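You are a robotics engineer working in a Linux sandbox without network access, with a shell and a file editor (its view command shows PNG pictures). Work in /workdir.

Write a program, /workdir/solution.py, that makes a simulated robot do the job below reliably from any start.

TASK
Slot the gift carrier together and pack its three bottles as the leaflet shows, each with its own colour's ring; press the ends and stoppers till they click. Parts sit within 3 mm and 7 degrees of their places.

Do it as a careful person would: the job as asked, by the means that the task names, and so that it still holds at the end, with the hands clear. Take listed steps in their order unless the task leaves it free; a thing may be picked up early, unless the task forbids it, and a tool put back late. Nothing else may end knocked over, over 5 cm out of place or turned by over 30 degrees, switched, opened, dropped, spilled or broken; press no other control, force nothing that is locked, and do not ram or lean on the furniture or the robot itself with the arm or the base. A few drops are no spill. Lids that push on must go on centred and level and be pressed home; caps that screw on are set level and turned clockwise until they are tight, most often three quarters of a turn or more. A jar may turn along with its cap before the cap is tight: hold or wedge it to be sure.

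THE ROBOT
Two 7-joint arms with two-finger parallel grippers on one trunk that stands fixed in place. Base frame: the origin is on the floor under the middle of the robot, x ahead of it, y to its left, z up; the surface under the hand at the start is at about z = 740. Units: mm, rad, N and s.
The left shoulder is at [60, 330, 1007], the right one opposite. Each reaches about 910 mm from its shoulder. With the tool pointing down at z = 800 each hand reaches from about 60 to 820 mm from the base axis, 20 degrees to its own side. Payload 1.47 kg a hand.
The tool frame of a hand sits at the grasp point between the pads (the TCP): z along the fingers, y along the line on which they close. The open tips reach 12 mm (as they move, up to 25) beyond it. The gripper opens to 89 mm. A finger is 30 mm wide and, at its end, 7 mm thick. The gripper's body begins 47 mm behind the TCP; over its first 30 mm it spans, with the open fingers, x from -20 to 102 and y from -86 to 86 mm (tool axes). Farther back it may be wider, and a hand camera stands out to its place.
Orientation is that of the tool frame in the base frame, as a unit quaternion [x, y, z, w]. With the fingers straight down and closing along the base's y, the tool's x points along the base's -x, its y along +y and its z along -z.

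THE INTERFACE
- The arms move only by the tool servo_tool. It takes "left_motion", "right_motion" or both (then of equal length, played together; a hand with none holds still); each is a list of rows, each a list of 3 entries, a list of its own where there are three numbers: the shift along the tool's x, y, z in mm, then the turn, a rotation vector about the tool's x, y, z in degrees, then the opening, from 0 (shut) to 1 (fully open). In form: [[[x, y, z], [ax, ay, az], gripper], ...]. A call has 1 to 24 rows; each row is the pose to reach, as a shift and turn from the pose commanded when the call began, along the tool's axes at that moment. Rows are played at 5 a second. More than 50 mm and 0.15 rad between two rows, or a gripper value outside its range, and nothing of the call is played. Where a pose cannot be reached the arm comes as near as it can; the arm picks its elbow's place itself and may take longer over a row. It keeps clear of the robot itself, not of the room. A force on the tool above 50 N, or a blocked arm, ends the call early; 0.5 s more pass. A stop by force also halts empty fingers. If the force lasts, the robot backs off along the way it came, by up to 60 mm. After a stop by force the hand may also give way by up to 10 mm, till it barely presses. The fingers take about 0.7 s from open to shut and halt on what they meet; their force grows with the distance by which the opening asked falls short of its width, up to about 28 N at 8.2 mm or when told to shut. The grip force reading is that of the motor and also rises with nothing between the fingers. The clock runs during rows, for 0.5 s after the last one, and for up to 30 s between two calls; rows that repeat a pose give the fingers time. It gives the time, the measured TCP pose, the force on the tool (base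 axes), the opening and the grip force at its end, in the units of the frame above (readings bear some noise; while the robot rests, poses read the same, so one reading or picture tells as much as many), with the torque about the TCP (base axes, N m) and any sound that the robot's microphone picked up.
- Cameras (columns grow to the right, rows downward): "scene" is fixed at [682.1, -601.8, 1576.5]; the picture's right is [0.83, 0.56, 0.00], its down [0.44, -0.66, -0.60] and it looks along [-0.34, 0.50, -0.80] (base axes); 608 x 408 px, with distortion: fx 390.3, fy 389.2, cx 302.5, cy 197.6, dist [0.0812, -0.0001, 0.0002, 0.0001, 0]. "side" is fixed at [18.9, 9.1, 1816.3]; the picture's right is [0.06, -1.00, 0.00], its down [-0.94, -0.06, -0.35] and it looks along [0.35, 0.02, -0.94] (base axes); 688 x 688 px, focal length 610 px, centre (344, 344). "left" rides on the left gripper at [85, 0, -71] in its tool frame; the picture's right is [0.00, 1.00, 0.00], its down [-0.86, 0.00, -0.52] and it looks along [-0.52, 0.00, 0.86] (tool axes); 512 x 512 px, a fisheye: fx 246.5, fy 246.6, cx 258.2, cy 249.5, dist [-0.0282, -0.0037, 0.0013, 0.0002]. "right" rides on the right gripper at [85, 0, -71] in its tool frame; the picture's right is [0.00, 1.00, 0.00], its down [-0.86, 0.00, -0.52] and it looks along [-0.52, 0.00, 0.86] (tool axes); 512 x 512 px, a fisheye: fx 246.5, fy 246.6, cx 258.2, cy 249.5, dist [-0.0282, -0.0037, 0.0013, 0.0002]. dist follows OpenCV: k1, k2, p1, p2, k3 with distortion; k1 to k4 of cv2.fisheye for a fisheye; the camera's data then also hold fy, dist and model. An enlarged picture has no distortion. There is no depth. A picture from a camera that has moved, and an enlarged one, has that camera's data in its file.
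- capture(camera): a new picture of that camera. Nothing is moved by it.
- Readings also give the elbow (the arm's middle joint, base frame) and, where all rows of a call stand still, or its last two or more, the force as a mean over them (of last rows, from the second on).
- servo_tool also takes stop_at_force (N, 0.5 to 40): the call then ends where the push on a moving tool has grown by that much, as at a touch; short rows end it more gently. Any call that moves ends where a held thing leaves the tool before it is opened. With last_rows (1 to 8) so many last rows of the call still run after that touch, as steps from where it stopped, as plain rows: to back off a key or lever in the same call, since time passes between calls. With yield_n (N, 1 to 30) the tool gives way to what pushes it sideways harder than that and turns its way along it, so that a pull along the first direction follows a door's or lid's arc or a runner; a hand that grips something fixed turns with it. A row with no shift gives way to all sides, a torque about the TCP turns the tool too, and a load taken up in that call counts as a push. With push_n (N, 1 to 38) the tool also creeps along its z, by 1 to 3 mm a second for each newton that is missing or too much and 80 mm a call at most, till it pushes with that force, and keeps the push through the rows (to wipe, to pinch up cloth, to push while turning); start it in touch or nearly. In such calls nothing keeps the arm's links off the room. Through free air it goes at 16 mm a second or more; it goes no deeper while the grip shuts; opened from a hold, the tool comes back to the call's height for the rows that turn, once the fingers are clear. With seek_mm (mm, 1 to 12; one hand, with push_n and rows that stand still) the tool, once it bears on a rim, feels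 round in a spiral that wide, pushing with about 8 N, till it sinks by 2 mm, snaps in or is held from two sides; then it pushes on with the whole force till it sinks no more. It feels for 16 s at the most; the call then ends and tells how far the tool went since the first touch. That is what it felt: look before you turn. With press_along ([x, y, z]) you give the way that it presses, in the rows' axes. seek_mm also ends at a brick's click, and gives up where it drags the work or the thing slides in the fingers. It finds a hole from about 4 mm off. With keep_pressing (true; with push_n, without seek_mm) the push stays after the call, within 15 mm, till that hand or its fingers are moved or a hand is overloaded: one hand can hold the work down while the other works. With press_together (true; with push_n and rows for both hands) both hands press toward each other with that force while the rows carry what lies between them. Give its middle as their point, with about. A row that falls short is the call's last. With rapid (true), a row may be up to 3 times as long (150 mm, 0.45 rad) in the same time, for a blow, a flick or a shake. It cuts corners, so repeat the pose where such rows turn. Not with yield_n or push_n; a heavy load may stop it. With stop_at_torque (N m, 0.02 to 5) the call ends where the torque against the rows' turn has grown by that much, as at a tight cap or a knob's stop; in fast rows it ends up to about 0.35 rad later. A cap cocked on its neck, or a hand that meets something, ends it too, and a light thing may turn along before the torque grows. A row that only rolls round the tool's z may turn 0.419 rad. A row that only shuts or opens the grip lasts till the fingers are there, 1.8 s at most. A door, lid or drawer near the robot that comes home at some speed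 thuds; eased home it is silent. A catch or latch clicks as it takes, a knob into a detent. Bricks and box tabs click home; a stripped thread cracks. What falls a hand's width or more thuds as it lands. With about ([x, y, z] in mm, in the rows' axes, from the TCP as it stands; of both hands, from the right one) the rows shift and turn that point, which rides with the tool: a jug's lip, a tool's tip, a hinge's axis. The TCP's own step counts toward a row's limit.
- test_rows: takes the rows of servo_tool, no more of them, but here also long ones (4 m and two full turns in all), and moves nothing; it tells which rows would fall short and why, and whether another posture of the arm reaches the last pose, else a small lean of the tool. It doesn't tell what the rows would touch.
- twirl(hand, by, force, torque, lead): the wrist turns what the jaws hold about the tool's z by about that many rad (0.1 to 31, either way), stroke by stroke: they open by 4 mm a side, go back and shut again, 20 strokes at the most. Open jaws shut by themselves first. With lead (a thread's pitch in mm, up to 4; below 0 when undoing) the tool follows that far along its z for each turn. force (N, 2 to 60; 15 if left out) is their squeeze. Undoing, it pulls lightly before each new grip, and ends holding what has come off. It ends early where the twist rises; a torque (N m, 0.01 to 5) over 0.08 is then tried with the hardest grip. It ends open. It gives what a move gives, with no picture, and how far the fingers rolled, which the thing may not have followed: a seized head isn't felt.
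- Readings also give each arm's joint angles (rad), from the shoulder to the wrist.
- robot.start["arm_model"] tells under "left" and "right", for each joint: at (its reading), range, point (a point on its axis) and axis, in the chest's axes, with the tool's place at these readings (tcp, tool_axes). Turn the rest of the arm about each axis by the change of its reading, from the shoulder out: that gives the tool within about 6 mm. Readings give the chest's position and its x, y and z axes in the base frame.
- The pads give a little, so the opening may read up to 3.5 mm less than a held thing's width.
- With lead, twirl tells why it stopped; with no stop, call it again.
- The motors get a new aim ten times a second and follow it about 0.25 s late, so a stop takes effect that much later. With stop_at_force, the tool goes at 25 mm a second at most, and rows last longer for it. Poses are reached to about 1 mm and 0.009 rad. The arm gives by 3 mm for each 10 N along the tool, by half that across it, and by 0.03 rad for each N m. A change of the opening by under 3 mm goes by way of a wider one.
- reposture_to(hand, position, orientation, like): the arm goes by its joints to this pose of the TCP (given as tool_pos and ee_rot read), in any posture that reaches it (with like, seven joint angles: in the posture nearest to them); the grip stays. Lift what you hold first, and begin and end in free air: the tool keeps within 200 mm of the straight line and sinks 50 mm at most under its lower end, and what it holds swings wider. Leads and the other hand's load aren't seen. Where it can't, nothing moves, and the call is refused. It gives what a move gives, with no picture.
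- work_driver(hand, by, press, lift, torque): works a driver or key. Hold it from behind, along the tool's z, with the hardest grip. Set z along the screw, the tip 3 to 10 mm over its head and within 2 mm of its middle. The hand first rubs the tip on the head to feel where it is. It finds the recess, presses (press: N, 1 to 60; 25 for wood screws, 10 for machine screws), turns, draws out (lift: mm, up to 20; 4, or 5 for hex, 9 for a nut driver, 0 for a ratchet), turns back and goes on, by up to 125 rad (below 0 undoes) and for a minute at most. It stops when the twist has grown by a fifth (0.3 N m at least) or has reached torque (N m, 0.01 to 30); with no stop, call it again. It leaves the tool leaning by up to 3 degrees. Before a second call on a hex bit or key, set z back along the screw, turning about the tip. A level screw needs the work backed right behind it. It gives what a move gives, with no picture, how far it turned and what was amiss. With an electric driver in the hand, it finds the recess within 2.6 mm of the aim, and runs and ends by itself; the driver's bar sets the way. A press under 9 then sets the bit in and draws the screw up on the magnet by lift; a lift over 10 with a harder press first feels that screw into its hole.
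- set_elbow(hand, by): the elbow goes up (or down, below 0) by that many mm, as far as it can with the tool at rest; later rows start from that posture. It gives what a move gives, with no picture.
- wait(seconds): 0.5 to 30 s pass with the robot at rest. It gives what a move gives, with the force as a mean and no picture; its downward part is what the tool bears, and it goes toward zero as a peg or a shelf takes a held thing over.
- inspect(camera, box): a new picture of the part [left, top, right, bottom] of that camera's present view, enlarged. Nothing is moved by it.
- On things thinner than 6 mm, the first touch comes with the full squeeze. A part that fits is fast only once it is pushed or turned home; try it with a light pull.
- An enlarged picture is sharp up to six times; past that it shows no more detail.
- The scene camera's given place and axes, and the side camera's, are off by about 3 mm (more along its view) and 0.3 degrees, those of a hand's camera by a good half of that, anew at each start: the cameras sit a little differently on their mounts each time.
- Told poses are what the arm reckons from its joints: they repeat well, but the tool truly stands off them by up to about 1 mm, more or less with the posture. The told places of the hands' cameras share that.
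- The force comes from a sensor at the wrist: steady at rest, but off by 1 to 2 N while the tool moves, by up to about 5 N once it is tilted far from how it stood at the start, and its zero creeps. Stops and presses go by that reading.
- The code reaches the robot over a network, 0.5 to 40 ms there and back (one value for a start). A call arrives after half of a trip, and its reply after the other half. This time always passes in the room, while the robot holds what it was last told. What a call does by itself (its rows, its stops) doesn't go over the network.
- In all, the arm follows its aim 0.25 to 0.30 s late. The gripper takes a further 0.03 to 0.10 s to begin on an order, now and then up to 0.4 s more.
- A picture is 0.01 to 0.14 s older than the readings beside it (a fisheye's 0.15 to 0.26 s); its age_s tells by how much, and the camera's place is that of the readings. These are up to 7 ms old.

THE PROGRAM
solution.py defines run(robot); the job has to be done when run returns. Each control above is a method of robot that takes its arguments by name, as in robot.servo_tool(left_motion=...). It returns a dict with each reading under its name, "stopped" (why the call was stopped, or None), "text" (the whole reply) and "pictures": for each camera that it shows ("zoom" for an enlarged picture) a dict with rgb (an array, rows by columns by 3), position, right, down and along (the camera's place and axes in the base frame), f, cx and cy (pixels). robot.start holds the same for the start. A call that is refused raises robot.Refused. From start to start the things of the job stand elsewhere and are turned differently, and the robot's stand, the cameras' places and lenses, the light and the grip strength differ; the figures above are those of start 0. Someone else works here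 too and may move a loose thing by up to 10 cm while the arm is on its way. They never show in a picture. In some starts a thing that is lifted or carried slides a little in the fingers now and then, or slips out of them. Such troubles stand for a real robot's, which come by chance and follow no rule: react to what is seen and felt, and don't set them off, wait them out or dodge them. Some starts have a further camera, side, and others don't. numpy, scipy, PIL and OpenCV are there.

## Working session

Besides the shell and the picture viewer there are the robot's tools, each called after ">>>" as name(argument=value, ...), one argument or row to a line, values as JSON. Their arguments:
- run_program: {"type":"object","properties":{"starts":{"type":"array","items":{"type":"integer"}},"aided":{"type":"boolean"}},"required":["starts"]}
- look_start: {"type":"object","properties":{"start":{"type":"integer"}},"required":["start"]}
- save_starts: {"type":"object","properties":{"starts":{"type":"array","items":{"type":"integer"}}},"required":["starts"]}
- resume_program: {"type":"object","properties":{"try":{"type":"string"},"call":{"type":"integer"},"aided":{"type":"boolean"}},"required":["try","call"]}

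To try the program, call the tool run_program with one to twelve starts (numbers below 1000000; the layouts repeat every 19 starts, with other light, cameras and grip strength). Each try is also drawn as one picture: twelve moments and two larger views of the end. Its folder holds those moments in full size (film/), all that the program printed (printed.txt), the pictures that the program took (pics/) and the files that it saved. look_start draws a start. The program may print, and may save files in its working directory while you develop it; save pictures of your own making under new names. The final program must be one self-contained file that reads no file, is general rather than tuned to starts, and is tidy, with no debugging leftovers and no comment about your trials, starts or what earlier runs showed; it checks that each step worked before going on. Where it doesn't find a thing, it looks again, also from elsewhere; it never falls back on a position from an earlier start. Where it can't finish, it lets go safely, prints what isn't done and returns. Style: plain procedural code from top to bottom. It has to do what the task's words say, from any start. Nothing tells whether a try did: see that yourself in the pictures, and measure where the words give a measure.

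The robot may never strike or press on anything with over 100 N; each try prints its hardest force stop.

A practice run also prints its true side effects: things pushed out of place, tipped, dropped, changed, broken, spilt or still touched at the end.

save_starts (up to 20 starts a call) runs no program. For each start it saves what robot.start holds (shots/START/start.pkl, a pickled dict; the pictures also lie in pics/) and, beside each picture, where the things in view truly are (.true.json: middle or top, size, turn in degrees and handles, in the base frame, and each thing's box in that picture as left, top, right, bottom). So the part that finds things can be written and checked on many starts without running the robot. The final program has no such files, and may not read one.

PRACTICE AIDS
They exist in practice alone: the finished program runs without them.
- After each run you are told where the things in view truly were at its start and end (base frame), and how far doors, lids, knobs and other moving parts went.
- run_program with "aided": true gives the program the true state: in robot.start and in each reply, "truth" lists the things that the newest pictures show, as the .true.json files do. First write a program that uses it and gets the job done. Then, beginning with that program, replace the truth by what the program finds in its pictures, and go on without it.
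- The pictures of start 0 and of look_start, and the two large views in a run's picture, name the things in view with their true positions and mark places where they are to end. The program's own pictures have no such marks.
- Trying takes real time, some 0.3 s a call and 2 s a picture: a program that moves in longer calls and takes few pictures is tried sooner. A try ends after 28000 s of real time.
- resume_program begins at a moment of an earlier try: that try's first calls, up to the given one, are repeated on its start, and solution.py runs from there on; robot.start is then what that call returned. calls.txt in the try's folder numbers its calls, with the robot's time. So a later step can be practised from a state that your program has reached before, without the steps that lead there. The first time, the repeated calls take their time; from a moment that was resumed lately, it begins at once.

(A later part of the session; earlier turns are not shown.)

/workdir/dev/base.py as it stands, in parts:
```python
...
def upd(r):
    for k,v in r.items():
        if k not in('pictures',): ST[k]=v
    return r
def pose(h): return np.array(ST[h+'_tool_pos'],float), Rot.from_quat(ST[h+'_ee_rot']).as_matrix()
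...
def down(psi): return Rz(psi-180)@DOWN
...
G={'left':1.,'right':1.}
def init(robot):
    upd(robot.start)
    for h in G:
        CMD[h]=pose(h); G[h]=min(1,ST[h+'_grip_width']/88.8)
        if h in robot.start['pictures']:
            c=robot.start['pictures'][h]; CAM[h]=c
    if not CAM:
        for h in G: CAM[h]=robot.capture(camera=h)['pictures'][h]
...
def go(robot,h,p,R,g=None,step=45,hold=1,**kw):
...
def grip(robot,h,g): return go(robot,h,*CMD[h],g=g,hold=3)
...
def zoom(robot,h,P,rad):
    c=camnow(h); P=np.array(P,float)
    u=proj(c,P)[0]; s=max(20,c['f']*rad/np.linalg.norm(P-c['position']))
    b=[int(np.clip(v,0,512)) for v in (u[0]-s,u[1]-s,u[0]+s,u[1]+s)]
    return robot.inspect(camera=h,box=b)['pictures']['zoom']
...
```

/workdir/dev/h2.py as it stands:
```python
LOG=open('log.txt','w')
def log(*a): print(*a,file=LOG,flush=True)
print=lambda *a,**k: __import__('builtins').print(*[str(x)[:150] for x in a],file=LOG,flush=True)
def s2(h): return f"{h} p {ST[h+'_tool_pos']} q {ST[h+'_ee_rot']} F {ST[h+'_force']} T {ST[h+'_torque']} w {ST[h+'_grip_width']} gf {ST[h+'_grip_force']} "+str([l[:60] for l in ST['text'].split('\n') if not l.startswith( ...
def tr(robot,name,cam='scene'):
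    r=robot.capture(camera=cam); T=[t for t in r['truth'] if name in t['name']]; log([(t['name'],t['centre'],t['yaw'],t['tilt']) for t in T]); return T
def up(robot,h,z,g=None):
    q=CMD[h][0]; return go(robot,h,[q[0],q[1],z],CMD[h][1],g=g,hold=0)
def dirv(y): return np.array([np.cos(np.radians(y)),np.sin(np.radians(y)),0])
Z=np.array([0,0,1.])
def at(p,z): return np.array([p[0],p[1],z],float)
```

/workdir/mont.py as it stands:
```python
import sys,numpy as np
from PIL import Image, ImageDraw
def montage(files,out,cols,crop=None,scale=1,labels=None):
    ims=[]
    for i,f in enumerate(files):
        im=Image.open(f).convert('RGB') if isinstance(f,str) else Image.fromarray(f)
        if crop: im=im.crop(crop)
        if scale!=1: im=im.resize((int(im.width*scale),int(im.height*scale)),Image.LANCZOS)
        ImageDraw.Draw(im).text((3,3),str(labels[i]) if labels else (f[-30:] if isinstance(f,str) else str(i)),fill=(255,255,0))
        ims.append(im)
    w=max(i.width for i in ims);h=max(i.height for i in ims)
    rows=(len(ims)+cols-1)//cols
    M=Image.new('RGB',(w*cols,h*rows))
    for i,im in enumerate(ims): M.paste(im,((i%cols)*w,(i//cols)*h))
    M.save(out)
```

View /workdir/v/a.png

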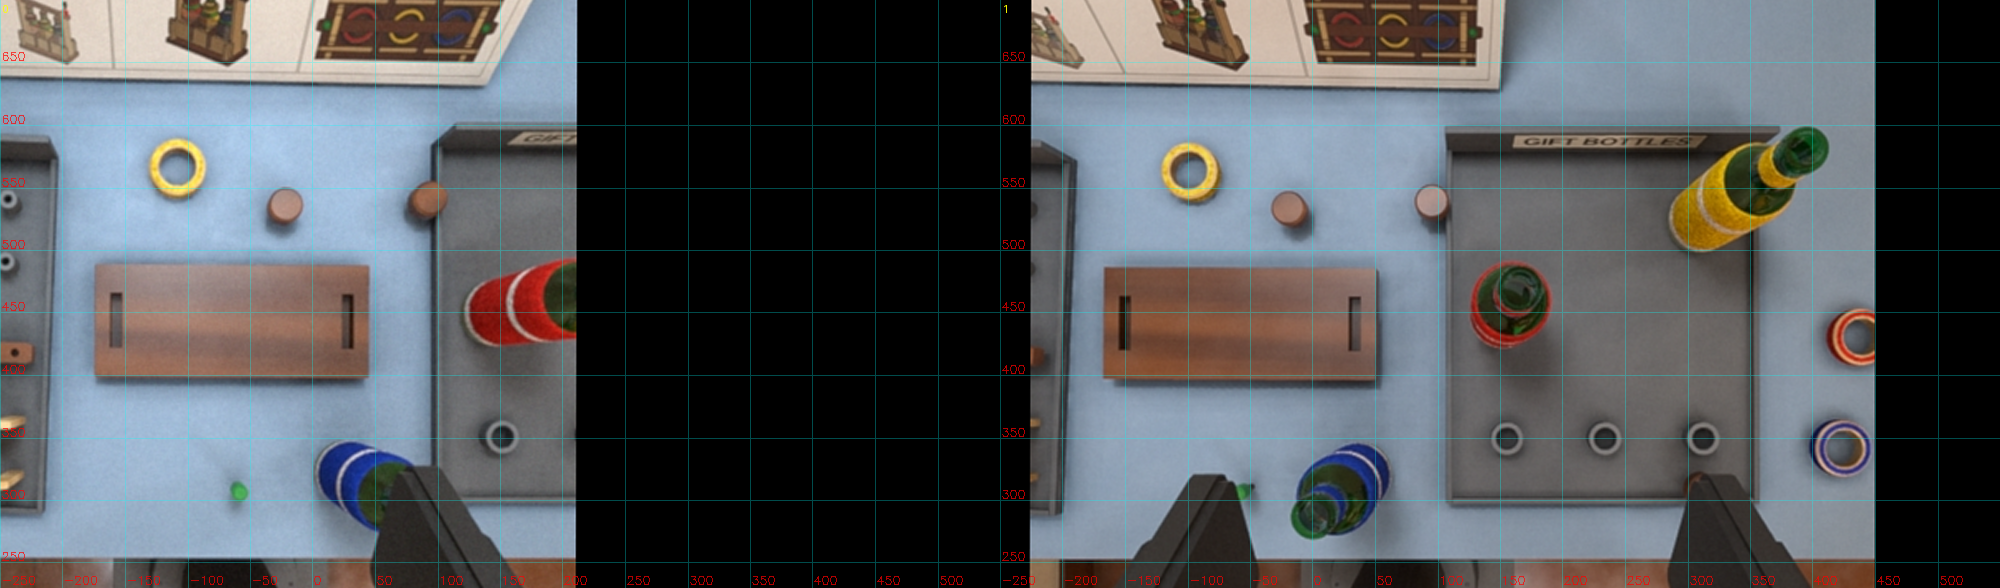

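```bash
cd /workdir && cat > dev/e4.py <<'EOF'
def carrier(robot):
    T=tr(robot,'floor'); f=T[0]; return np.array(f['centre']),dirv(f['yaw']),dirv(f['yaw']+90),f['yaw']
def run(robot):
    init(robot); h='right'; G[h]=0
    T0={t['name']:t for t in robot.capture(camera='side')['truth']}
    c,a,b,yaw=carrier(robot); R=down(yaw+180)
    t=c-a*62.4
    for da,db in ((3,0),(1.5,0),(0,3),(0,-3),(0,1.5),(0,0),(-.8,0),(-.8,.8),(-.8,-.8)):
        q=t+a*da+b*db
        go(robot,h,at(q,990),R,hold=2); log('free',s2(h))
        go(robot,h,at(q,950),R,step=3,stop_at_force=6); log('hit',da,db,s2(h))
        if pose(h)[0][2]<955: break
        p=pose(h)[0]; go(robot,h,p-Z*1.5,R,hold=3); log(' press',s2(h)); tr(robot,'red gift')
        up(robot,h,990)
    go(robot,h,at(q,908),R,step=10,stop_at_force=8); log('bottle down',s2(h))
    grip(robot,h,.5); up(robot,h,1060)
    for n,s in (('yellow',0),('blue',1)):
        c,a,b,yaw=carrier(robot)
        e=T0[n+' gift bottle']; p=np.array(e['centre']); R=down(yaw+180)
        zb=p[2]-75
        go(robot,h,at(p,1060),R,g=.6); go(robot,h,at(p,zb+157),R); grip(robot,h,0); up(robot,h,1130 if s else 1090)
        t=c+a*62.4*s
        go(robot,h,at(t,1130),R);go(robot,h,at(t,990),R)
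        go(robot,h,at(t,908),R,step=10,stop_at_force=8); log('bottle down',s2(h))
        grip(robot,h,.5); up(robot,h,1060)
    B={t['name']:t for t in tr(robot,'bottle')}
    for n,s in (('red',-1),('yellow',0),('blue',1)):
        e=T0[n+' neck ring']; p=np.array(e['centre']); R=down(yaw+180)
        zb=p[2]-6
        go(robot,h,at(p,1010),R,g=.75); go(robot,h,at(p,zb+25),R); grip(robot,h,0); up(robot,h,1010)
        t=np.array(B[n+' gift bottle']['centre'])
        go(robot,h,at(t,1010),R);go(robot,h,at(t,940),R)
        go(robot,h,at(t,908),R,step=5,stop_at_force=4); log('ring down',s2(h))
        grip(robot,h,.7); up(robot,h,1010)
    tr(robot,'ring')
    for (n,s),p,zb in zip((('red',-1),('yellow',0),('blue',1)),((534,20),(540,-94),(310,-308)),(740,740,746)):
        R=down(yaw+180)
        if s==-1: R=down(0)
        go(robot,h,at(p,1010),R,g=.6); go(robot,h,at(p,zb+38),R); zoom(robot,h,at(p,zb+20),40); grip(robot,h,0); log('stopper',s2(h)); zoom(robot,h,at(p,zb+20),40); up(robot,h,1010)
        t=np.array(B[n+' gift bottle']['centre']);R=down(yaw+180)
        go(robot,h,at(t,1010),R);go(robot,h,at(t,952),R); zoom(robot,h,at(t,910),40)
        for F in (4,4,8,12):
            go(robot,h,at(t,925),R,step=2,stop_at_force=F); log('stopper down',F,s2(h))
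        grip(robot,h,.6); zoom(robot,h,at(t,910),40); up(robot,h,1010)
    tr(robot,'gift')
    go(robot,h,[400,-330,1080],down(0))
    robot.capture(camera='side')
EOF
cat dev/base.py dev/h2.py dev/e4.py > solution.py
```

```text
(no output)
```

>>> resume_program(
  try="011_start11",
  call=94,
  aided=true,
)

```text
start 11: the program ran to its end; ended at 354 s after 119 calls; force stops 0; side effects: none; picture: runs/012_start11/film.png
truly, at the start (base frame, mm): carrier floor middle [444.0, 64.0, 748.0], turned -90.0 degrees; carrier side middle [322.0, 348.0, 771.0], turned -92.0 degrees; carrier divider middle [520.0, 345.0, 772.0], turned -92.0 degrees; handle peg middle [707.0, 307.0, 757.0], turned 105.0 degrees; carrier side middle [367.0, 347.0, 771.0], turned -92.0 degrees; carrier divider middle [518.0, 299.0, 772.0], turned -92.0 degrees; handle peg middle [307.0, 60.0, 757.0], turned 31.0 degrees; handle bar middle [422.0, 344.0, 762.0], turned -92.0 degrees; red gift bottle middle [451.0, -152.0, 821.0], turned 58.0 degrees; red neck ring middle [433.0, -449.0, 746.0], turned 68.0 degrees; yellow gift bottle middle [530.0, -315.0, 821.0], turned -90.0 degrees; yellow neck ring middle [572.0, 109.0, 746.0], turned -116.0 degrees; blue gift bottle middle [319.0, -32.0, 815.0], turned -166.0 degrees; blue neck ring middle [341.0, -434.0, 746.0], turned 93.0 degrees; carrier end middle [523.0, 441.0, 853.0], turned -92.0 degrees; carrier end middle [522.0, 393.0, 853.0], turned -92.0 degrees
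truly, at the end (base frame, mm): carrier floor middle [444.0, 68.0, 748.0], turned -91.0 degrees; carrier side middle [412.0, 68.0, 789.0], turned -91.0 degrees; carrier divider middle [444.0, 99.0, 800.0], turned -90.0 degrees; handle peg middle [707.0, 307.0, 757.0], turned 105.0 degrees; carrier side middle [475.0, 68.0, 789.0], turned -91.0 degrees; carrier divider middle [443.0, 37.0, 800.0], turned -90.0 degrees; handle peg middle [307.0, 60.0, 757.0], turned 31.0 degrees; handle bar middle [421.0, 345.0, 762.0], turned -92.0 degrees; red gift bottle middle [440.0, 132.0, 833.0], turned 35.0 degrees; red neck ring middle [443.0, 134.0, 935.0], turned 77.0 degrees; yellow gift bottle middle [449.0, 93.0, 880.0], turned -72.0 degrees; yellow neck ring middle [453.0, 45.0, 867.0], turned -130.0 degrees; blue gift bottle middle [443.0, 5.0, 832.0], turned -165.0 degrees; blue neck ring middle [443.0, 5.0, 870.0], turned 98.0 degrees; carrier end middle [445.0, 163.0, 852.0], turned -91.0 degrees; carrier end middle [442.0, -26.0, 852.0], turned -90.0 degrees
```

```bash
cd /workdir && cut -c1-220 runs/012_start11/log.txt | grep -v '^STOP.*stopped in row' | sed 's/stopped in row.*/STOP/'; python3 -c "
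from mont import montage
import glob
F=sorted(glob.glob('runs/012_start11/pics/*zoom.png'))
montage(F[-12:],'v/a.png',6,scale=.55)"
```

```text
[('carrier floor', [444.0, 66.0, 748.0], -91.0, 0)]
STOP right None 7.4 ["right joints allow a turn about the tool's z of: [3.84, -2.618]"]
free right p [446.1, 124.6, 997.3] q [0.715, 0.699, 0.001, -0.003] F [-0.6, -4.5, 7.0] T [-0.3, 0.04, 0.0] w 25.1 gf 23.6 []
hit 3 0 right p [445.6, 124.0, 996.5] q [0.716, 0.698, 0.0, 0.001] F [0.0, -2.8, -2.0] T [-0.22, -0.08, 0.0] w 25.1 gf 23.9 ['STOP
 press right p [446.1, 124.4, 996.7] q [0.711, 0.703, 0.0, -0.002] F [0.1, -3.5, 0.7] T [-0.27, -0.08, 0.0] w 25.1 gf 23.9 []
[('red gift bottle', [441.0, 155.0, 884.0], 55.0, 11)]
STOP right None 6.6 ["right joints allow a turn about the tool's z of: [3.84, -2.618]"]
STOP right None 6.0 ["right joints allow a turn about the tool's z of: [3.84, -2.793]"]
free right p [445.3, 126.8, 996.0] q [0.713, 0.701, 0.004, 0.001] F [-0.6, -6.2, 14.0] T [-0.3, 0.0, 0.0] w 25.1 gf 24.1 []
hit 1.5 0 right p [443.3, 129.3, 992.5] q [0.711, 0.703, -0.002, -0.003] F [-0.4, -0.1, -3.5] T [0.08, -0.02, -0.02] w 25.1 gf 23.6 ['STOP
STOP right None 3.4 ["right joints allow a turn about the tool's z of: [3.84, -2.793]"]
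 press right p [443.5, 127.8, 994.1] q [0.715, 0.699, 0.002, 0.002] F [-0.4, -0.5, -2.0] T [0.09, -0.02, 0.0] w 25.1 gf 23.6 []
[('red gift bottle', [446.0, 128.0, 831.0], 52.0, 0)]
free right p [448.4, 128.5, 989.7] q [0.711, 0.703, -0.001, -0.002] F [-0.2, -0.3, -1.8] T [0.08, -0.04, 0.01] w 25.1 gf 23.5 []
hit 0 3 right p [449.6, 125.7, 954.3] q [0.713, 0.701, -0.004, 0.006] F [0.8, -2.9, -1.8] T [-0.02, -0.09, 0.03] w 25.1 gf 23.8 ['STOP
bottle down right p [449.4, 127.6, 952.2] q [0.714, 0.7, -0.005, 0.005] F [0.3, -1.8, -1.4] T [0.0, -0.08, 0.05] w 25.1 gf 23.1 ['STOP
[('carrier floor', [444.0, 68.0, 748.0], -91.0, 0)]
bottle down right p [443.0, 69.5, 938.7] q [0.713, 0.701, 0.005, -0.007] F [-0.3, -0.5, 0.5] T [0.04, 0.0, 0.01] w 0.0 gf 19.7 ['STOP
[('carrier floor', [444.0, 68.0, 748.0], -91.0, 0)]
bottle down right p [443.2, 5.6, 913.3] q [0.711, 0.703, -0.001, 0.002] F [-0.6, -0.6, 0.0] T [0.03, 0.03, 0.01] w 25.1 gf 23.5 ['STOP
[('red gift bottle', [441.0, 131.0, 833.0], 43.0, 5), ('yellow gift bottle', [450.0, 91.0, 882.0], -91.0, 31), ('blue gift bottle', [443.0, 5.0, 831.0
ring down right p [442.7, 130.6, 940.2] q [0.713, 0.701, 0.005, 0.002] F [1.9, -0.6, -0.1] T [0.09, -0.12, 0.11] w 36.9 gf 23.4 ['STOP
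STOP right None 3.9 ["right joints allow a turn about the tool's z of: [4.189, -2.618]"]
ring down right p [450.3, 91.2, 939.3] q [0.711, 0.703, -0.002, 0.002] F [-0.2, -1.6, 0.1] T [0.06, -0.01, 0.01] w 44.8 gf 21.9 ['STOP
STOP right None 3.4 ["right joints allow a turn about the tool's z of: [6.283, -2.618]"]
ring down right p [443.8, 5.2, 907.9] q [0.714, 0.7, -0.001, -0.001] F [-0.1, 0.0, -0.1] T [0.0, -0.01, 0.0] w 45.6 gf 24.0 []
[('red neck ring', [442.0, 133.0, 936.0], 70.0, 70), ('yellow neck ring', [447.0, 45.0, 869.0], -119.0, 55), ('blue neck ring', [444.0, 5.0, 870.0], 9
stopper right p [534.6, 20.1, 777.5] q [1.0, 0.0, -0.003, -0.002] F [-0.3, -0.2, -0.2] T [0.03, -0.03, 0.01] w 28.1 gf 23.4 []
STOP right None 20.7 ["right joints allow a turn about the tool's z of: [3.84, -2.618]"]
stopper down 4 right p [444.5, 136.0, 972.7] q [0.715, 0.699, 0.016, -0.002] F [-0.5, -1.7, 2.5] T [0.01, -0.01, -0.03] w 27.4 gf 24.3 ['STOP
stopper down 4 right p [444.9, 136.2, 972.8] q [0.715, 0.699, 0.016, -0.002] F [-0.3, -0.8, 1.6] T [0.04, -0.01, -0.02] w 27.4 gf 23.6 ['STOP
stopper down 8 right p [444.7, 136.5, 973.0] q [0.716, 0.698, 0.014, -0.002] F [-0.2, -1.0, 1.8] T [0.04, -0.01, -0.03] w 27.4 gf 23.4 ['STOP
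stopper down 12 right p [445.4, 137.2, 972.8] q [0.713, 0.702, 0.011, -0.003] F [0.0, 0.4, 2.2] T [0.04, -0.04, -0.01] w 27.4 gf 24.4 ['STOP
STOP right None 3.6 ["right joints allow a turn about the tool's z of: [4.712, -2.618]"]
stopper right p [538.4, -97.1, 778.7] q [0.713, 0.701, -0.003, 0.001] F [0.0, -0.3, 0.2] T [0.05, -0.01, 0.0] w 28.1 gf 23.9 []
STOP right None 3.3 ["right joints allow a turn about the tool's z of: [3.84, -2.793]"]
stopper down 4 right p [452.1, 91.7, 954.2] q [0.714, 0.7, 0.003, 0.001] F [-0.5, -1.1, 0.8] T [0.06, -0.05, 0.01] w 27.7 gf 24.5 ['STOP
stopper down 4 right p [451.7, 92.0, 954.3] q [0.714, 0.7, -0.002, 0.0] F [0.0, -0.7, 0.8] T [0.04, -0.04, 0.01] w 27.7 gf 24.0 ['STOP
stopper down 8 right p [452.3, 92.1, 954.2] q [0.715, 0.7, 0.001, 0.001] F [-0.3, -0.9, 1.0] T [0.02, -0.03, 0.0] w 27.7 gf 23.7 ['STOP
stopper down 12 right p [452.6, 90.9, 951.8] q [0.716, 0.698, 0.004, 0.001] F [0.5, -1.4, 1.4] T [0.02, -0.05, 0.0] w 27.7 gf 23.9 ['STOP
STOP right None 4.0 ["right joints allow a turn about the tool's z of: [6.109, -3.316]"]
stopper right p [310.4, -307.8, 784.9] q [0.712, 0.702, 0.002, -0.001] F [-0.3, -0.3, -0.2] T [0.05, -0.05, 0.0] w 27.7 gf 23.7 []
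stopper down 4 right p [441.6, 6.2, 944.8] q [0.712, 0.702, 0.002, -0.001] F [-0.4, -0.3, 0.5] T [0.07, -0.05, 0.01] w 27.7 gf 24.2 ['STOP
stopper down 4 right p [441.7, 6.3, 944.8] q [0.712, 0.702, 0.002, -0.001] F [-0.4, -0.3, 0.4] T [0.04, -0.02, 0.01] w 27.7 gf 24.0 ['STOP
stopper down 8 right p [443.1, 6.6, 932.8] q [0.711, 0.703, 0.003, -0.002] F [0.9, 1.7, -0.1] T [0.15, -0.12, 0.03] w 27.7 gf 24.1 ['heard: snap', 'STOP
STOP right None 7.9 ["right joints allow a turn about the tool's z of: [3.84, -2.269]"]
stopper down 12 right p [443.6, 6.3, 932.8] q [0.714, 0.7, -0.001, 0.002] F [-0.1, 2.3, 11.3] T [0.11, 0.02, -0.02] w 27.7 gf 23.9 []
STOP right None 8.4 ["right joints allow a turn about the tool's z of: [3.84, -2.269]"]
[('red gift bottle', [440.0, 132.0, 833.0], 35.0, 6), ('yellow gift bottle', [449.0, 93.0, 880.0], -72.0, 35), ('blue gift bottle', [443.0, 5.0, 832.0
```

View /workdir/v/a.png

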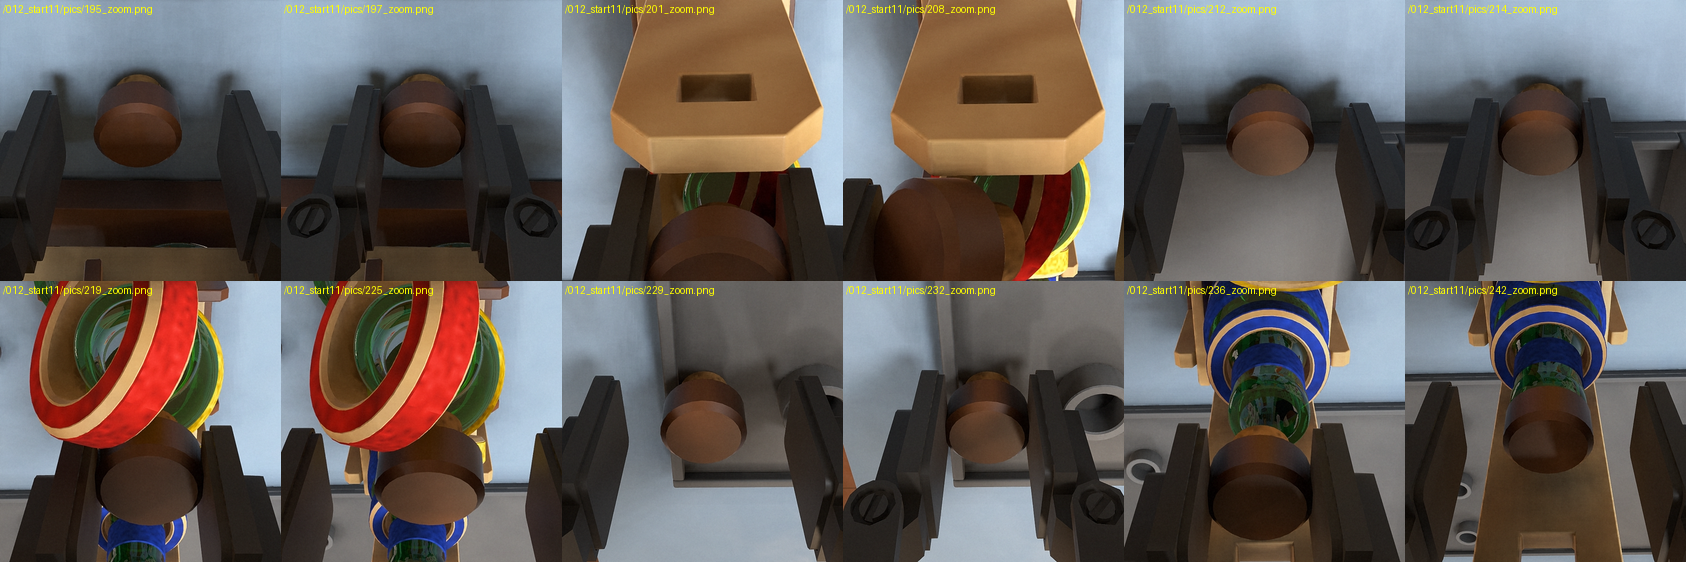

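```bash
cd /workdir && ls runs/012_start11/pics/*.png | xargs -n1 basename | tr '\n' ' '; head -c 600 runs/012_start11/calls.txt; python3 -c "
from mont import montage
import glob
F=sorted(glob.glob('runs/012_start11/pics/*scene.png'))
montage(F[-9:-3],'v/a.png',3,crop=(150,40,400,260),scale=2.4)"
```

```text
120_left.png 121_right.png 122_side.png 123_scene.png 127_scene.png 132_scene.png 139_scene.png 150_scene.png 161_scene.png 192_scene.png 195_zoom.png 197_zoom.png 201_zoom.png 208_zoom.png 212_zoom.png 214_zoom.png 219_zoom.png 225_zoom.png 229_zoom.png 232_zoom.png 236_zoom.png 242_zoom.png 244_scene.png 246_side.png 1 4.6 s servo_tool
2 6.0 s servo_tool
3 7.4 s servo_tool
4 11.9 s servo_tool
5 13.3 s servo_tool
6 14.9 s servo_tool
7 16.7 s servo_tool
8 17.7 s servo_tool
9 19.1 s servo_tool
10 21.5 s servo_tool
11 23.1 s servo_tool
12 24.6 s servo_tool
13 25.3 s servo_tool
14 26.5 s servo_tool
15 28.0 s servo_tool
16 29.6 s servo_tool
17 30.8 s servo_tool
18 31.8 s servo_tool
19 34.8 s servo_tool
20 36.4 s servo_tool
21 38.0 s servo_tool
22 39.0 s servo_tool
23 40.3 s servo_tool
24 42.1 s servo_tool
25 43.7 s servo_tool
26 45.6 s servo_tool
27 47.2 s servo_tool
28 48.4 s servo_tool
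29 48.4 s capture
30 51.
```

View /workdir/v/a.png

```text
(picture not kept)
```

```bash
cd /workdir && grep -v servo runs/011_start11/calls.txt | tr '\n' ';'
```

```text
29 48.4 s capture;36 60.9 s inspect;46 79.5 s inspect;50 85.3 s capture;57 104.5 s inspect;68 136.5 s inspect;73 151.3 s capture;83 167.6 s inspect;95 186.5 s inspect;107 205.4 s inspect;111 212.7 s capture;114 228.3 s inspect;116 230.1 s inspect;120 236.5 s inspect;123 239.2 s inspect;127 254.4 s inspect;129 256.2 s inspect;133 261.9 s inspect;136 266.5 s inspect;140 283.9 s inspect;142 285.9 s inspect;146 291.7 s inspect;149 295.5 s inspect;151 296.9 s capture;153 300.2 s capture;
```

>>> resume_program(
  try="011_start11",
  call=82,
  aided=true,
)

```text
start 11: the program ran to its end; ended at 367 s after 152 calls; force stops 1, the hardest at 58 N; side effects: carrier ring yellow is still touched; picture: runs/013_start11/film.png
truly, at the start (base frame, mm): carrier floor middle [444.0, 64.0, 748.0], turned -90.0 degrees; carrier side middle [322.0, 348.0, 771.0], turned -92.0 degrees; carrier divider middle [520.0, 345.0, 772.0], turned -92.0 degrees; handle peg middle [707.0, 307.0, 757.0], turned 105.0 degrees; carrier side middle [367.0, 347.0, 771.0], turned -92.0 degrees; carrier divider middle [518.0, 299.0, 772.0], turned -92.0 degrees; handle peg middle [307.0, 60.0, 757.0], turned 31.0 degrees; handle bar middle [422.0, 344.0, 762.0], turned -92.0 degrees; red gift bottle middle [451.0, -152.0, 821.0], turned 58.0 degrees; red neck ring middle [433.0, -449.0, 746.0], turned 68.0 degrees; yellow gift bottle middle [530.0, -315.0, 821.0], turned -90.0 degrees; yellow neck ring middle [572.0, 109.0, 746.0], turned -116.0 degrees; blue gift bottle middle [319.0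, -32.0, 815.0], turned -166.0 degrees; blue neck ring middle [341.0, -434.0, 746.0], turned 93.0 degrees; carrier end middle [523.0, 441.0, 853.0], turned -92.0 degrees; carrier end middle [522.0, 393.0, 853.0], turned -92.0 degrees
truly, at the end (base frame, mm): carrier floor middle [444.0, 66.0, 748.0], turned -90.0 degrees; carrier side middle [413.0, 66.0, 789.0], turned -90.0 degrees; carrier divider middle [445.0, 97.0, 800.0], turned -90.0 degrees; handle peg middle [707.0, 307.0, 757.0], turned 105.0 degrees; carrier side middle [475.0, 66.0, 789.0], turned -90.0 degrees; carrier divider middle [444.0, 35.0, 800.0], turned -90.0 degrees; handle peg middle [307.0, 60.0, 757.0], turned 31.0 degrees; handle bar middle [421.0, 345.0, 762.0], turned -92.0 degrees; red gift bottle middle [443.0, 127.0, 897.0], turned 59.0 degrees; red neck ring middle [443.0, 139.0, 961.0], turned 91.0 degrees; yellow gift bottle middle [451.0, 73.0, 894.0], turned -102.0 degrees; yellow neck ring middle [98.0, 44.0, 162.0], turned -179.0 degrees; blue gift bottle middle [443.0, 3.0, 831.0], turned -165.0 degrees; blue neck ring middle [444.0, 1.0, 870.0], turned 95.0 degrees; carrier end middle [445.0, 161.0, 852.0], turned -90.0 degrees; carrier end middle [443.0, -28.0, 852.0], turned -90.0 degrees
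```

```bash
cd /workdir && cut -c1-220 runs/013_start11/log.txt | grep -v '^STOP.*stopped in row' | sed 's/stopped in row.*/STOP/'; tail -3 runs/013_start11/calls.txt
```

```text
[('carrier floor', [444.0, 66.0, 748.0], -91.0, 0)]
free right p [445.5, 126.0, 990.5] q [0.713, 0.701, 0.001, 0.0] F [0.0, -0.1, -2.0] T [0.04, 0.0, 0.0] w 24.7 gf 23.6 []
hit 3 0 right p [445.4, 126.6, 981.7] q [0.713, 0.701, 0.001, 0.0] F [-0.1, 0.2, -0.7] T [0.0, -0.01, 0.0] w 24.7 gf 23.7 ['STOP
 press right p [445.3, 126.1, 981.5] q [0.713, 0.701, 0.002, 0.001] F [-0.2, 0.7, 2.1] T [-0.03, -0.08, 0.01] w 24.7 gf 24.4 []
[('red gift bottle', [445.0, 117.0, 899.0], 53.0, 7)]
free right p [444.9, 126.1, 989.4] q [0.713, 0.701, 0.001, 0.0] F [0.1, 0.0, -2.1] T [0.03, 0.01, 0.0] w 24.7 gf 23.6 []
hit 1.5 0 right p [445.0, 126.2, 981.5] q [0.713, 0.701, 0.001, 0.0] F [0.0, 0.3, -1.2] T [0.05, -0.06, 0.01] w 24.7 gf 23.9 ['STOP
 press right p [445.0, 126.4, 981.3] q [0.713, 0.701, 0.002, 0.001] F [-0.3, 0.5, 1.8] T [-0.01, -0.06, 0.01] w 24.7 gf 23.7 []
[('red gift bottle', [445.0, 118.0, 899.0], 53.0, 8)]
free right p [448.1, 128.3, 989.9] q [0.713, 0.701, -0.001, 0.0] F [-0.3, 0.0, -1.9] T [0.02, -0.04, 0.0] w 24.7 gf 24.6 []
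hit 0 3 right p [447.9, 128.6, 981.2] q [0.713, 0.701, 0.0, 0.0] F [0.2, 0.4, -0.9] T [0.09, -0.07, 0.02] w 24.7 gf 23.9 ['STOP
 press right p [447.8, 128.8, 981.1] q [0.713, 0.701, -0.001, 0.001] F [-0.2, 0.6, 1.9] T [0.01, -0.06, 0.01] w 24.7 gf 24.1 []
[('red gift bottle', [447.0, 119.0, 899.0], 53.0, 8)]
free right p [442.3, 128.2, 990.0] q [0.713, 0.701, -0.001, 0.0] F [-0.2, 0.0, -1.9] T [0.04, -0.03, 0.0] w 24.7 gf 23.5 []
hit 0 -3 right p [442.4, 128.8, 981.1] q [0.713, 0.701, -0.001, 0.001] F [-0.2, 0.2, -0.1] T [-0.04, -0.03, 0.01] w 24.7 gf 23.7 ['STOP
 press right p [442.2, 128.4, 981.0] q [0.713, 0.701, 0.0, 0.001] F [-0.2, 0.6, 2.1] T [-0.01, -0.07, 0.01] w 24.7 gf 23.8 []
[('red gift bottle', [442.0, 119.0, 899.0], 53.0, 8)]
free right p [446.2, 127.8, 990.3] q [0.713, 0.701, -0.001, 0.0] F [-0.3, 0.2, -1.9] T [-0.02, -0.05, 0.0] w 24.7 gf 24.4 []
hit 0 1.5 right p [445.9, 128.7, 981.4] q [0.713, 0.701, -0.001, 0.001] F [-0.4, 0.1, 0.0] T [-0.02, -0.06, 0.0] w 24.7 gf 23.5 ['STOP
 press right p [446.1, 128.1, 981.1] q [0.714, 0.7, 0.002, -0.002] F [-1.0, 0.3, 2.1] T [-0.09, -0.07, 0.0] w 24.7 gf 24.1 []
[('red gift bottle', [445.0, 119.0, 899.0], 53.0, 7)]
free right p [445.9, 127.5, 989.4] q [0.714, 0.7, 0.003, -0.004] F [-0.1, -0.1, -2.1] T [0.04, -0.02, 0.01] w 24.7 gf 23.7 []
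hit 0 0 right p [445.6, 128.0, 981.6] q [0.714, 0.7, 0.003, -0.002] F [-0.2, -0.2, -0.5] T [0.03, -0.05, 0.01] w 24.7 gf 23.8 ['STOP
 press right p [445.4, 127.5, 981.4] q [0.713, 0.701, 0.001, -0.001] F [-0.3, 1.3, 1.7] T [0.2, -0.04, 0.02] w 24.7 gf 23.7 []
[('red gift bottle', [445.0, 119.0, 899.0], 53.0, 7)]
free right p [444.9, 128.3, 989.5] q [0.714, 0.7, -0.001, 0.001] F [-0.1, -0.2, -2.1] T [0.06, -0.02, 0.0] w 24.7 gf 24.3 []
hit -0.8 0 right p [444.7, 128.5, 981.2] q [0.714, 0.7, -0.001, 0.001] F [0.1, 0.2, -1.6] T [0.02, -0.05, 0.0] w 24.7 gf 24.0 ['STOP
 press right p [444.7, 128.7, 981.0] q [0.714, 0.7, 0.0, 0.001] F [-0.4, 0.4, 1.6] T [0.0, -0.07, 0.01] w 24.7 gf 24.5 []
[('red gift bottle', [444.0, 119.0, 899.0], 53.0, 8)]
free right p [446.5, 128.9, 989.2] q [0.714, 0.7, -0.001, 0.001] F [-0.1, -0.3, -2.0] T [0.07, -0.01, 0.01] w 24.7 gf 24.0 []
hit -0.8 0.8 right p [446.4, 129.8, 981.2] q [0.714, 0.7, -0.001, 0.001] F [-0.2, -0.2, -1.2] T [0.06, -0.01, 0.0] w 24.7 gf 23.4 ['STOP
 press right p [446.3, 129.9, 981.0] q [0.714, 0.7, 0.0, 0.001] F [-0.3, 0.1, 2.0] T [0.0, -0.07, 0.0] w 24.7 gf 23.9 []
[('red gift bottle', [446.0, 120.0, 899.0], 53.0, 8)]
free right p [444.1, 128.7, 989.5] q [0.714, 0.7, -0.001, 0.001] F [-0.1, -0.1, -1.9] T [0.04, -0.01, 0.0] w 24.7 gf 23.7 []
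hit -0.8 -0.8 right p [444.0, 129.2, 981.0] q [0.714, 0.7, 0.0, 0.0] F [0.0, 0.2, -1.4] T [0.05, -0.06, 0.02] w 24.7 gf 22.9 ['STOP
 press right p [443.9, 129.3, 980.8] q [0.711, 0.703, -0.001, 0.001] F [-0.8, 0.3, 1.9] T [-0.03, -0.03, -0.02] w 24.7 gf 23.6 []
[('red gift bottle', [443.0, 119.0, 899.0], 53.0, 8)]
bottle down right p [443.9, 129.2, 980.8] q [0.71, 0.704, 0.001, 0.0] F [0.1, 0.3, -1.4] T [0.08, -0.05, 0.02] w 24.7 gf 24.1 ['STOP
[('carrier floor', [444.0, 66.0, 748.0], -91.0, 0)]
bottle down right p [444.2, 66.2, 979.8] q [0.715, 0.699, 0.001, -0.002] F [-0.1, -0.2, -2.0] T [0.07, -0.02, 0.01] w 25.1 gf 23.7 ['STOP
[('carrier floor', [444.0, 66.0, 748.0], -91.0, 0)]
bottle down right p [443.1, 3.0, 914.1] q [0.712, 0.702, -0.002, -0.001] F [-0.2, -0.3, 0.5] T [0.07, -0.03, 0.0] w 24.7 gf 23.5 ['STOP
[('red gift bottle', [443.0, 127.0, 897.0], 52.0, 11), ('yellow gift bottle', [444.0, 72.0, 895.0], -90.0, 13), ('blue gift bottle', [442.0, 3.0, 831.
STOP right None 6.3 ["right joints allow a turn about the tool's z of: [3.84, -2.793]"]
ring down right p [443.2, 128.4, 946.5] q [0.714, 0.7, -0.001, -0.001] F [0.1, 1.0, 2.5] T [-0.01, 0.01, 0.0] w 43.7 gf 20.2 ['STOP
STOP right None 5.0 ["right joints allow a turn about the tool's z of: [3.84, -2.967]"]
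ring down right p [444.2, 71.7, 944.6] q [0.713, 0.701, 0.001, 0.001] F [-0.3, -0.3, 1.5] T [0.07, 0.02, -0.01] w 43.7 gf 19.2 ['STOP
ring down right p [442.0, 2.5, 908.1] q [0.713, 0.701, -0.001, 0.001] F [-0.2, -0.4, 0.0] T [0.06, -0.03, 0.01] w 45.6 gf 24.2 []
[('red neck ring', [443.0, 129.0, 965.0], 63.0, 54), ('yellow neck ring', [444.0, 68.0, 957.0], -131.0, 72), ('blue neck ring', [442.0, 4.0, 870.0], 9
stopper right p [533.6, 18.9, 777.6] q [1.0, 0.001, -0.003, 0.001] F [-0.1, -0.3, -0.2] T [0.07, -0.01, 0.01] w 28.1 gf 23.9 []
stopper down 4 right p [444.7, 133.7, 1003.2] q [0.71, 0.704, 0.026, -0.011] F [0.0, -0.2, -0.3] T [0.04, 0.0, 0.01] w 27.7 gf 23.9 ['heard: snap', 'stops so far: 1,
stopper down 4 right p [444.9, 134.4, 1002.6] q [0.71, 0.704, 0.025, -0.008] F [-0.2, -0.5, 0.7] T [0.09, -0.02, 0.0] w 27.7 gf 24.3 ['heard: thud', 'stops so far: 1
stopper down 8 right p [445.1, 134.8, 1002.3] q [0.709, 0.704, 0.024, -0.009] F [-0.1, -0.1, 1.1] T [0.08, -0.01, 0.01] w 27.7 gf 23.9 ['stops so far: 1, the hardest
stopper down 12 right p [445.2, 134.8, 1000.7] q [0.712, 0.702, 0.019, -0.006] F [-0.3, -0.5, -0.3] T [0.09, -0.04, 0.0] w 27.7 gf 24.1 ['stops so far: 1, the hardest
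stopper right p [538.9, -96.0, 779.2] q [0.713, 0.701, -0.003, -0.001] F [-0.2, -0.5, -0.1] T [0.08, -0.04, 0.0] w 28.1 gf 23.6 ['stops so far: 1, the hardest
STOP right None 8.1 ["right joints allow a turn about the tool's z of: [3.84, -2.967]", 'stops so far: 1, the hardest at 58 N']
stopper down 4 right p [449.4, 65.2, 952.8] q [0.717, 0.697, 0.0, 0.005] F [-0.3, -3.3, -0.1] T [0.02, -0.03, 0.0] w 27.4 gf 24.1 ['stops so far: 1, the hardest at 5
stopper down 4 right p [449.8, 65.2, 952.6] q [0.717, 0.697, 0.0, 0.006] F [-0.1, -2.8, 0.2] T [0.02, -0.06, -0.01] w 27.4 gf 23.8 ['stops so far: 1, the hardest at 
stopper down 8 right p [450.0, 65.1, 952.4] q [0.717, 0.697, 0.001, 0.006] F [0.0, -3.6, 1.0] T [0.06, -0.07, -0.02] w 27.4 gf 23.9 ['stops so far: 1, the hardest at
stopper down 12 right p [450.5, 65.4, 952.2] q [0.715, 0.7, -0.001, 0.003] F [0.1, -3.4, 0.7] T [0.02, -0.08, 0.0] w 27.4 gf 24.0 ['stops so far: 1, the hardest at 58
STOP right None 3.5 ["right joints allow a turn about the tool's z of: [3.84, -2.967]", 'stops so far: 1, the hardest at 58 N']
stopper right p [308.9, -308.9, 785.7] q [0.715, 0.7, -0.003, -0.002] F [0.0, -0.3, -0.3] T [0.05, -0.01, 0.0] w 27.7 gf 24.1 ['stops so far: 1, the hardest a
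stopper down 4 right p [442.2, 3.7, 934.0] q [0.714, 0.7, -0.001, -0.002] F [0.3, 1.6, -1.2] T [0.2, -0.12, 0.02] w 27.7 gf 24.3 ['heard: snap', 'stops so far: 1, th
stopper down 4 right p [442.4, 3.7, 934.0] q [0.715, 0.7, -0.001, -0.002] F [-0.1, 0.9, 0.3] T [0.06, -0.04, 0.0] w 27.7 gf 23.4 ['stops so far: 1, the hardest at 58
stopper down 8 right p [442.4, 3.4, 934.0] q [0.711, 0.703, -0.001, 0.0] F [0.9, 1.6, 0.0] T [0.11, -0.07, 0.03] w 27.7 gf 23.5 ['stops so far: 1, the hardest at 58 
stopper down 12 right p [442.7, 4.0, 933.7] q [0.714, 0.7, 0.005, 0.002] F [-0.4, -0.3, 0.6] T [0.06, -0.08, 0.0] w 27.7 gf 24.2 ['stops so far: 1, the hardest at 58 
[('red gift bottle', [443.0, 127.0, 897.0], 59.0, 11), ('yellow gift bottle', [451.0, 73.0, 894.0], -102.0, 16), ('blue gift bottle', [443.0, 3.0, 831
232 363.4 s capture
233 366.6 s servo_tool
234 366.6 s capture
```

```bash
cd /workdir && cat >> dev/h2.py <<'EOF'
def path(robot,h,W,step=4,**kw):
    P=[];p0,R0=CMD[h]
    for p,R in W:
        rv=Rot.from_matrix(R@R0.T).as_rotvec(); n=max(1,int(np.ceil(max(np.linalg.norm(p-p0)/step,np.linalg.norm(rv)/.06))))
        P+=[(p0+(p-p0)*s,Rot.from_rotvec(rv*s).as_matrix()@R0) for s in np.arange(1,n+1)/n]; p0,R0=p,R
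    for i in range(0,len(P),24):
        p0,R0=CMD[h]
        rows=[[list(R0.T@(q-p0)),list(Rot.from_matrix(R0.T@Q).as_rotvec(degrees=True)),G[h]] for q,Q in P[i:i+24]]
        r=upd(robot.servo_tool(**{h+'_motion':rows},**kw)); CMD[h]=P[i:i+24][-1]
        if r['stopped']: CMD[h]=pose(h); return False
    return True
def carrier(robot):
    T=tr(robot,'floor'); f=T[0]; return np.array(f['centre']),dirv(f['yaw']),dirv(f['yaw']+90),f['yaw']
def bottle_in(robot,h,t,R,la,lb,L=157,th=6,d=2.2,outer=False):
    def W(oa,ob,z,ta,tb):
        Q=Rot.from_rotvec(np.cross(Z,la*np.radians(ta)+lb*np.radians(tb))).as_matrix()
        return at(t+la*oa+lb*ob,z)+Q@Z*L,Q@R
    e=0 if outer else d
    path(robot,h,[W(4 if outer else -d,-d,850,th,th)],step=30)
    ok=path(robot,h,[W(-d,-d,833,th,th),W(-d,-d,825.5,th,th),W(e,-d,825.5,th,th),W(e,-d,825.5,th,th),W(e,-d,820,th,th)],stop_at_force=4) and path(robot,h,[W(0,-d,813.5,th/3,th),W(0,d,813.5,th/3,th),W(0,d,813.5,th/3,th),W(0,d,808,th/3,th),W(0,0,800,0,0)],stop_at_force=5)
    if ok: path(robot,h,[W(0,0,752,0,0)],step=8,stop_at_force=8)
    return ok
EOF
cat > dev/e5.py <<'EOF'
def run(robot):
    init(robot); h='right'; G[h]=0
    c,a,b,yaw=carrier(robot); R=down(yaw+180)
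    up(robot,h,1010)
    for s,errs in ((-1,((0,0),(2,0),(0,2),(-2,-2))),(0,((0,0),(2,2),(-2,2),(-2,-2),(2,-2))),(-1,((0,0),))):
      for da,db in errs:
        c,a,b,yaw=carrier(robot)
        t=c+a*62.4*s+a*da+b*db
        go(robot,h,at(t+a*(4 if s else 0),1010),R)
        ok=bottle_in(robot,h,t,R,a,b,outer=s!=0); log(s,da,db,ok,s2(h)); tr(robot,'red gift')
        if len(errs)>1: go(robot,h,at(t-a*da-b*db,pose(h)[0][2]+5),R); up(robot,h,1010); tr(robot,'red gift')
    grip(robot,h,.5); up(robot,h,1060)
EOF
cat dev/base.py dev/h2.py dev/e5.py > solution.py
```

```text
(no output)
```

>>> resume_program(
  try="011_start11",
  call=82,
  aided=true,
)

```text
start 11: the program ran to its end; ended at 235 s after 83 calls; force stops 0; side effects: none; picture: runs/014_start11/film.png
truly, at the start (base frame, mm): carrier floor middle [444.0, 64.0, 748.0], turned -90.0 degrees; carrier side middle [322.0, 348.0, 771.0], turned -92.0 degrees; carrier divider middle [520.0, 345.0, 772.0], turned -92.0 degrees; handle peg middle [707.0, 307.0, 757.0], turned 105.0 degrees; carrier side middle [367.0, 347.0, 771.0], turned -92.0 degrees; carrier divider middle [518.0, 299.0, 772.0], turned -92.0 degrees; handle peg middle [307.0, 60.0, 757.0], turned 31.0 degrees; handle bar middle [422.0, 344.0, 762.0], turned -92.0 degrees; red gift bottle middle [451.0, -152.0, 821.0], turned 58.0 degrees; red neck ring middle [433.0, -449.0, 746.0], turned 68.0 degrees; yellow gift bottle middle [530.0, -315.0, 821.0], turned -90.0 degrees; yellow neck ring middle [572.0, 109.0, 746.0], turned -116.0 degrees; blue gift bottle middle [319.0, -32.0, 815.0], turned -166.0 degrees; blue neck ring middle [341.0, -434.0, 746.0], turned 93.0 degrees; carrier end middle [523.0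, 441.0, 853.0], turned -92.0 degrees; carrier end middle [522.0, 393.0, 853.0], turned -92.0 degrees
truly, at the end (base frame, mm): carrier floor middle [444.0, 66.0, 748.0], turned -91.0 degrees; carrier side middle [413.0, 66.0, 789.0], turned -91.0 degrees; carrier divider middle [445.0, 97.0, 800.0], turned -90.0 degrees; handle peg middle [707.0, 307.0, 757.0], turned 105.0 degrees; carrier side middle [475.0, 66.0, 789.0], turned -91.0 degrees; carrier divider middle [444.0, 35.0, 800.0], turned -90.0 degrees; handle peg middle [307.0, 60.0, 757.0], turned 31.0 degrees; handle bar middle [421.0, 345.0, 762.0], turned -92.0 degrees; red gift bottle middle [442.0, 126.0, 897.0], turned 54.0 degrees; red neck ring middle [433.0, -449.0, 746.0], turned 68.0 degrees; yellow gift bottle middle [530.0, -315.0, 821.0], turned -90.0 degrees; yellow neck ring middle [572.0, 109.0, 746.0], turned -116.0 degrees; blue gift bottle middle [319.0, -32.0, 815.0], turned -166.0 degrees; blue neck ring middle [341.0, -434.0, 746.0], turned 93.0 degrees; carrier end middle [445.0, 160.0, 852.0], turned -90.0 degrees; carrier end middle [443.0, -29.0, 852.0], turned -90.0 degrees
```

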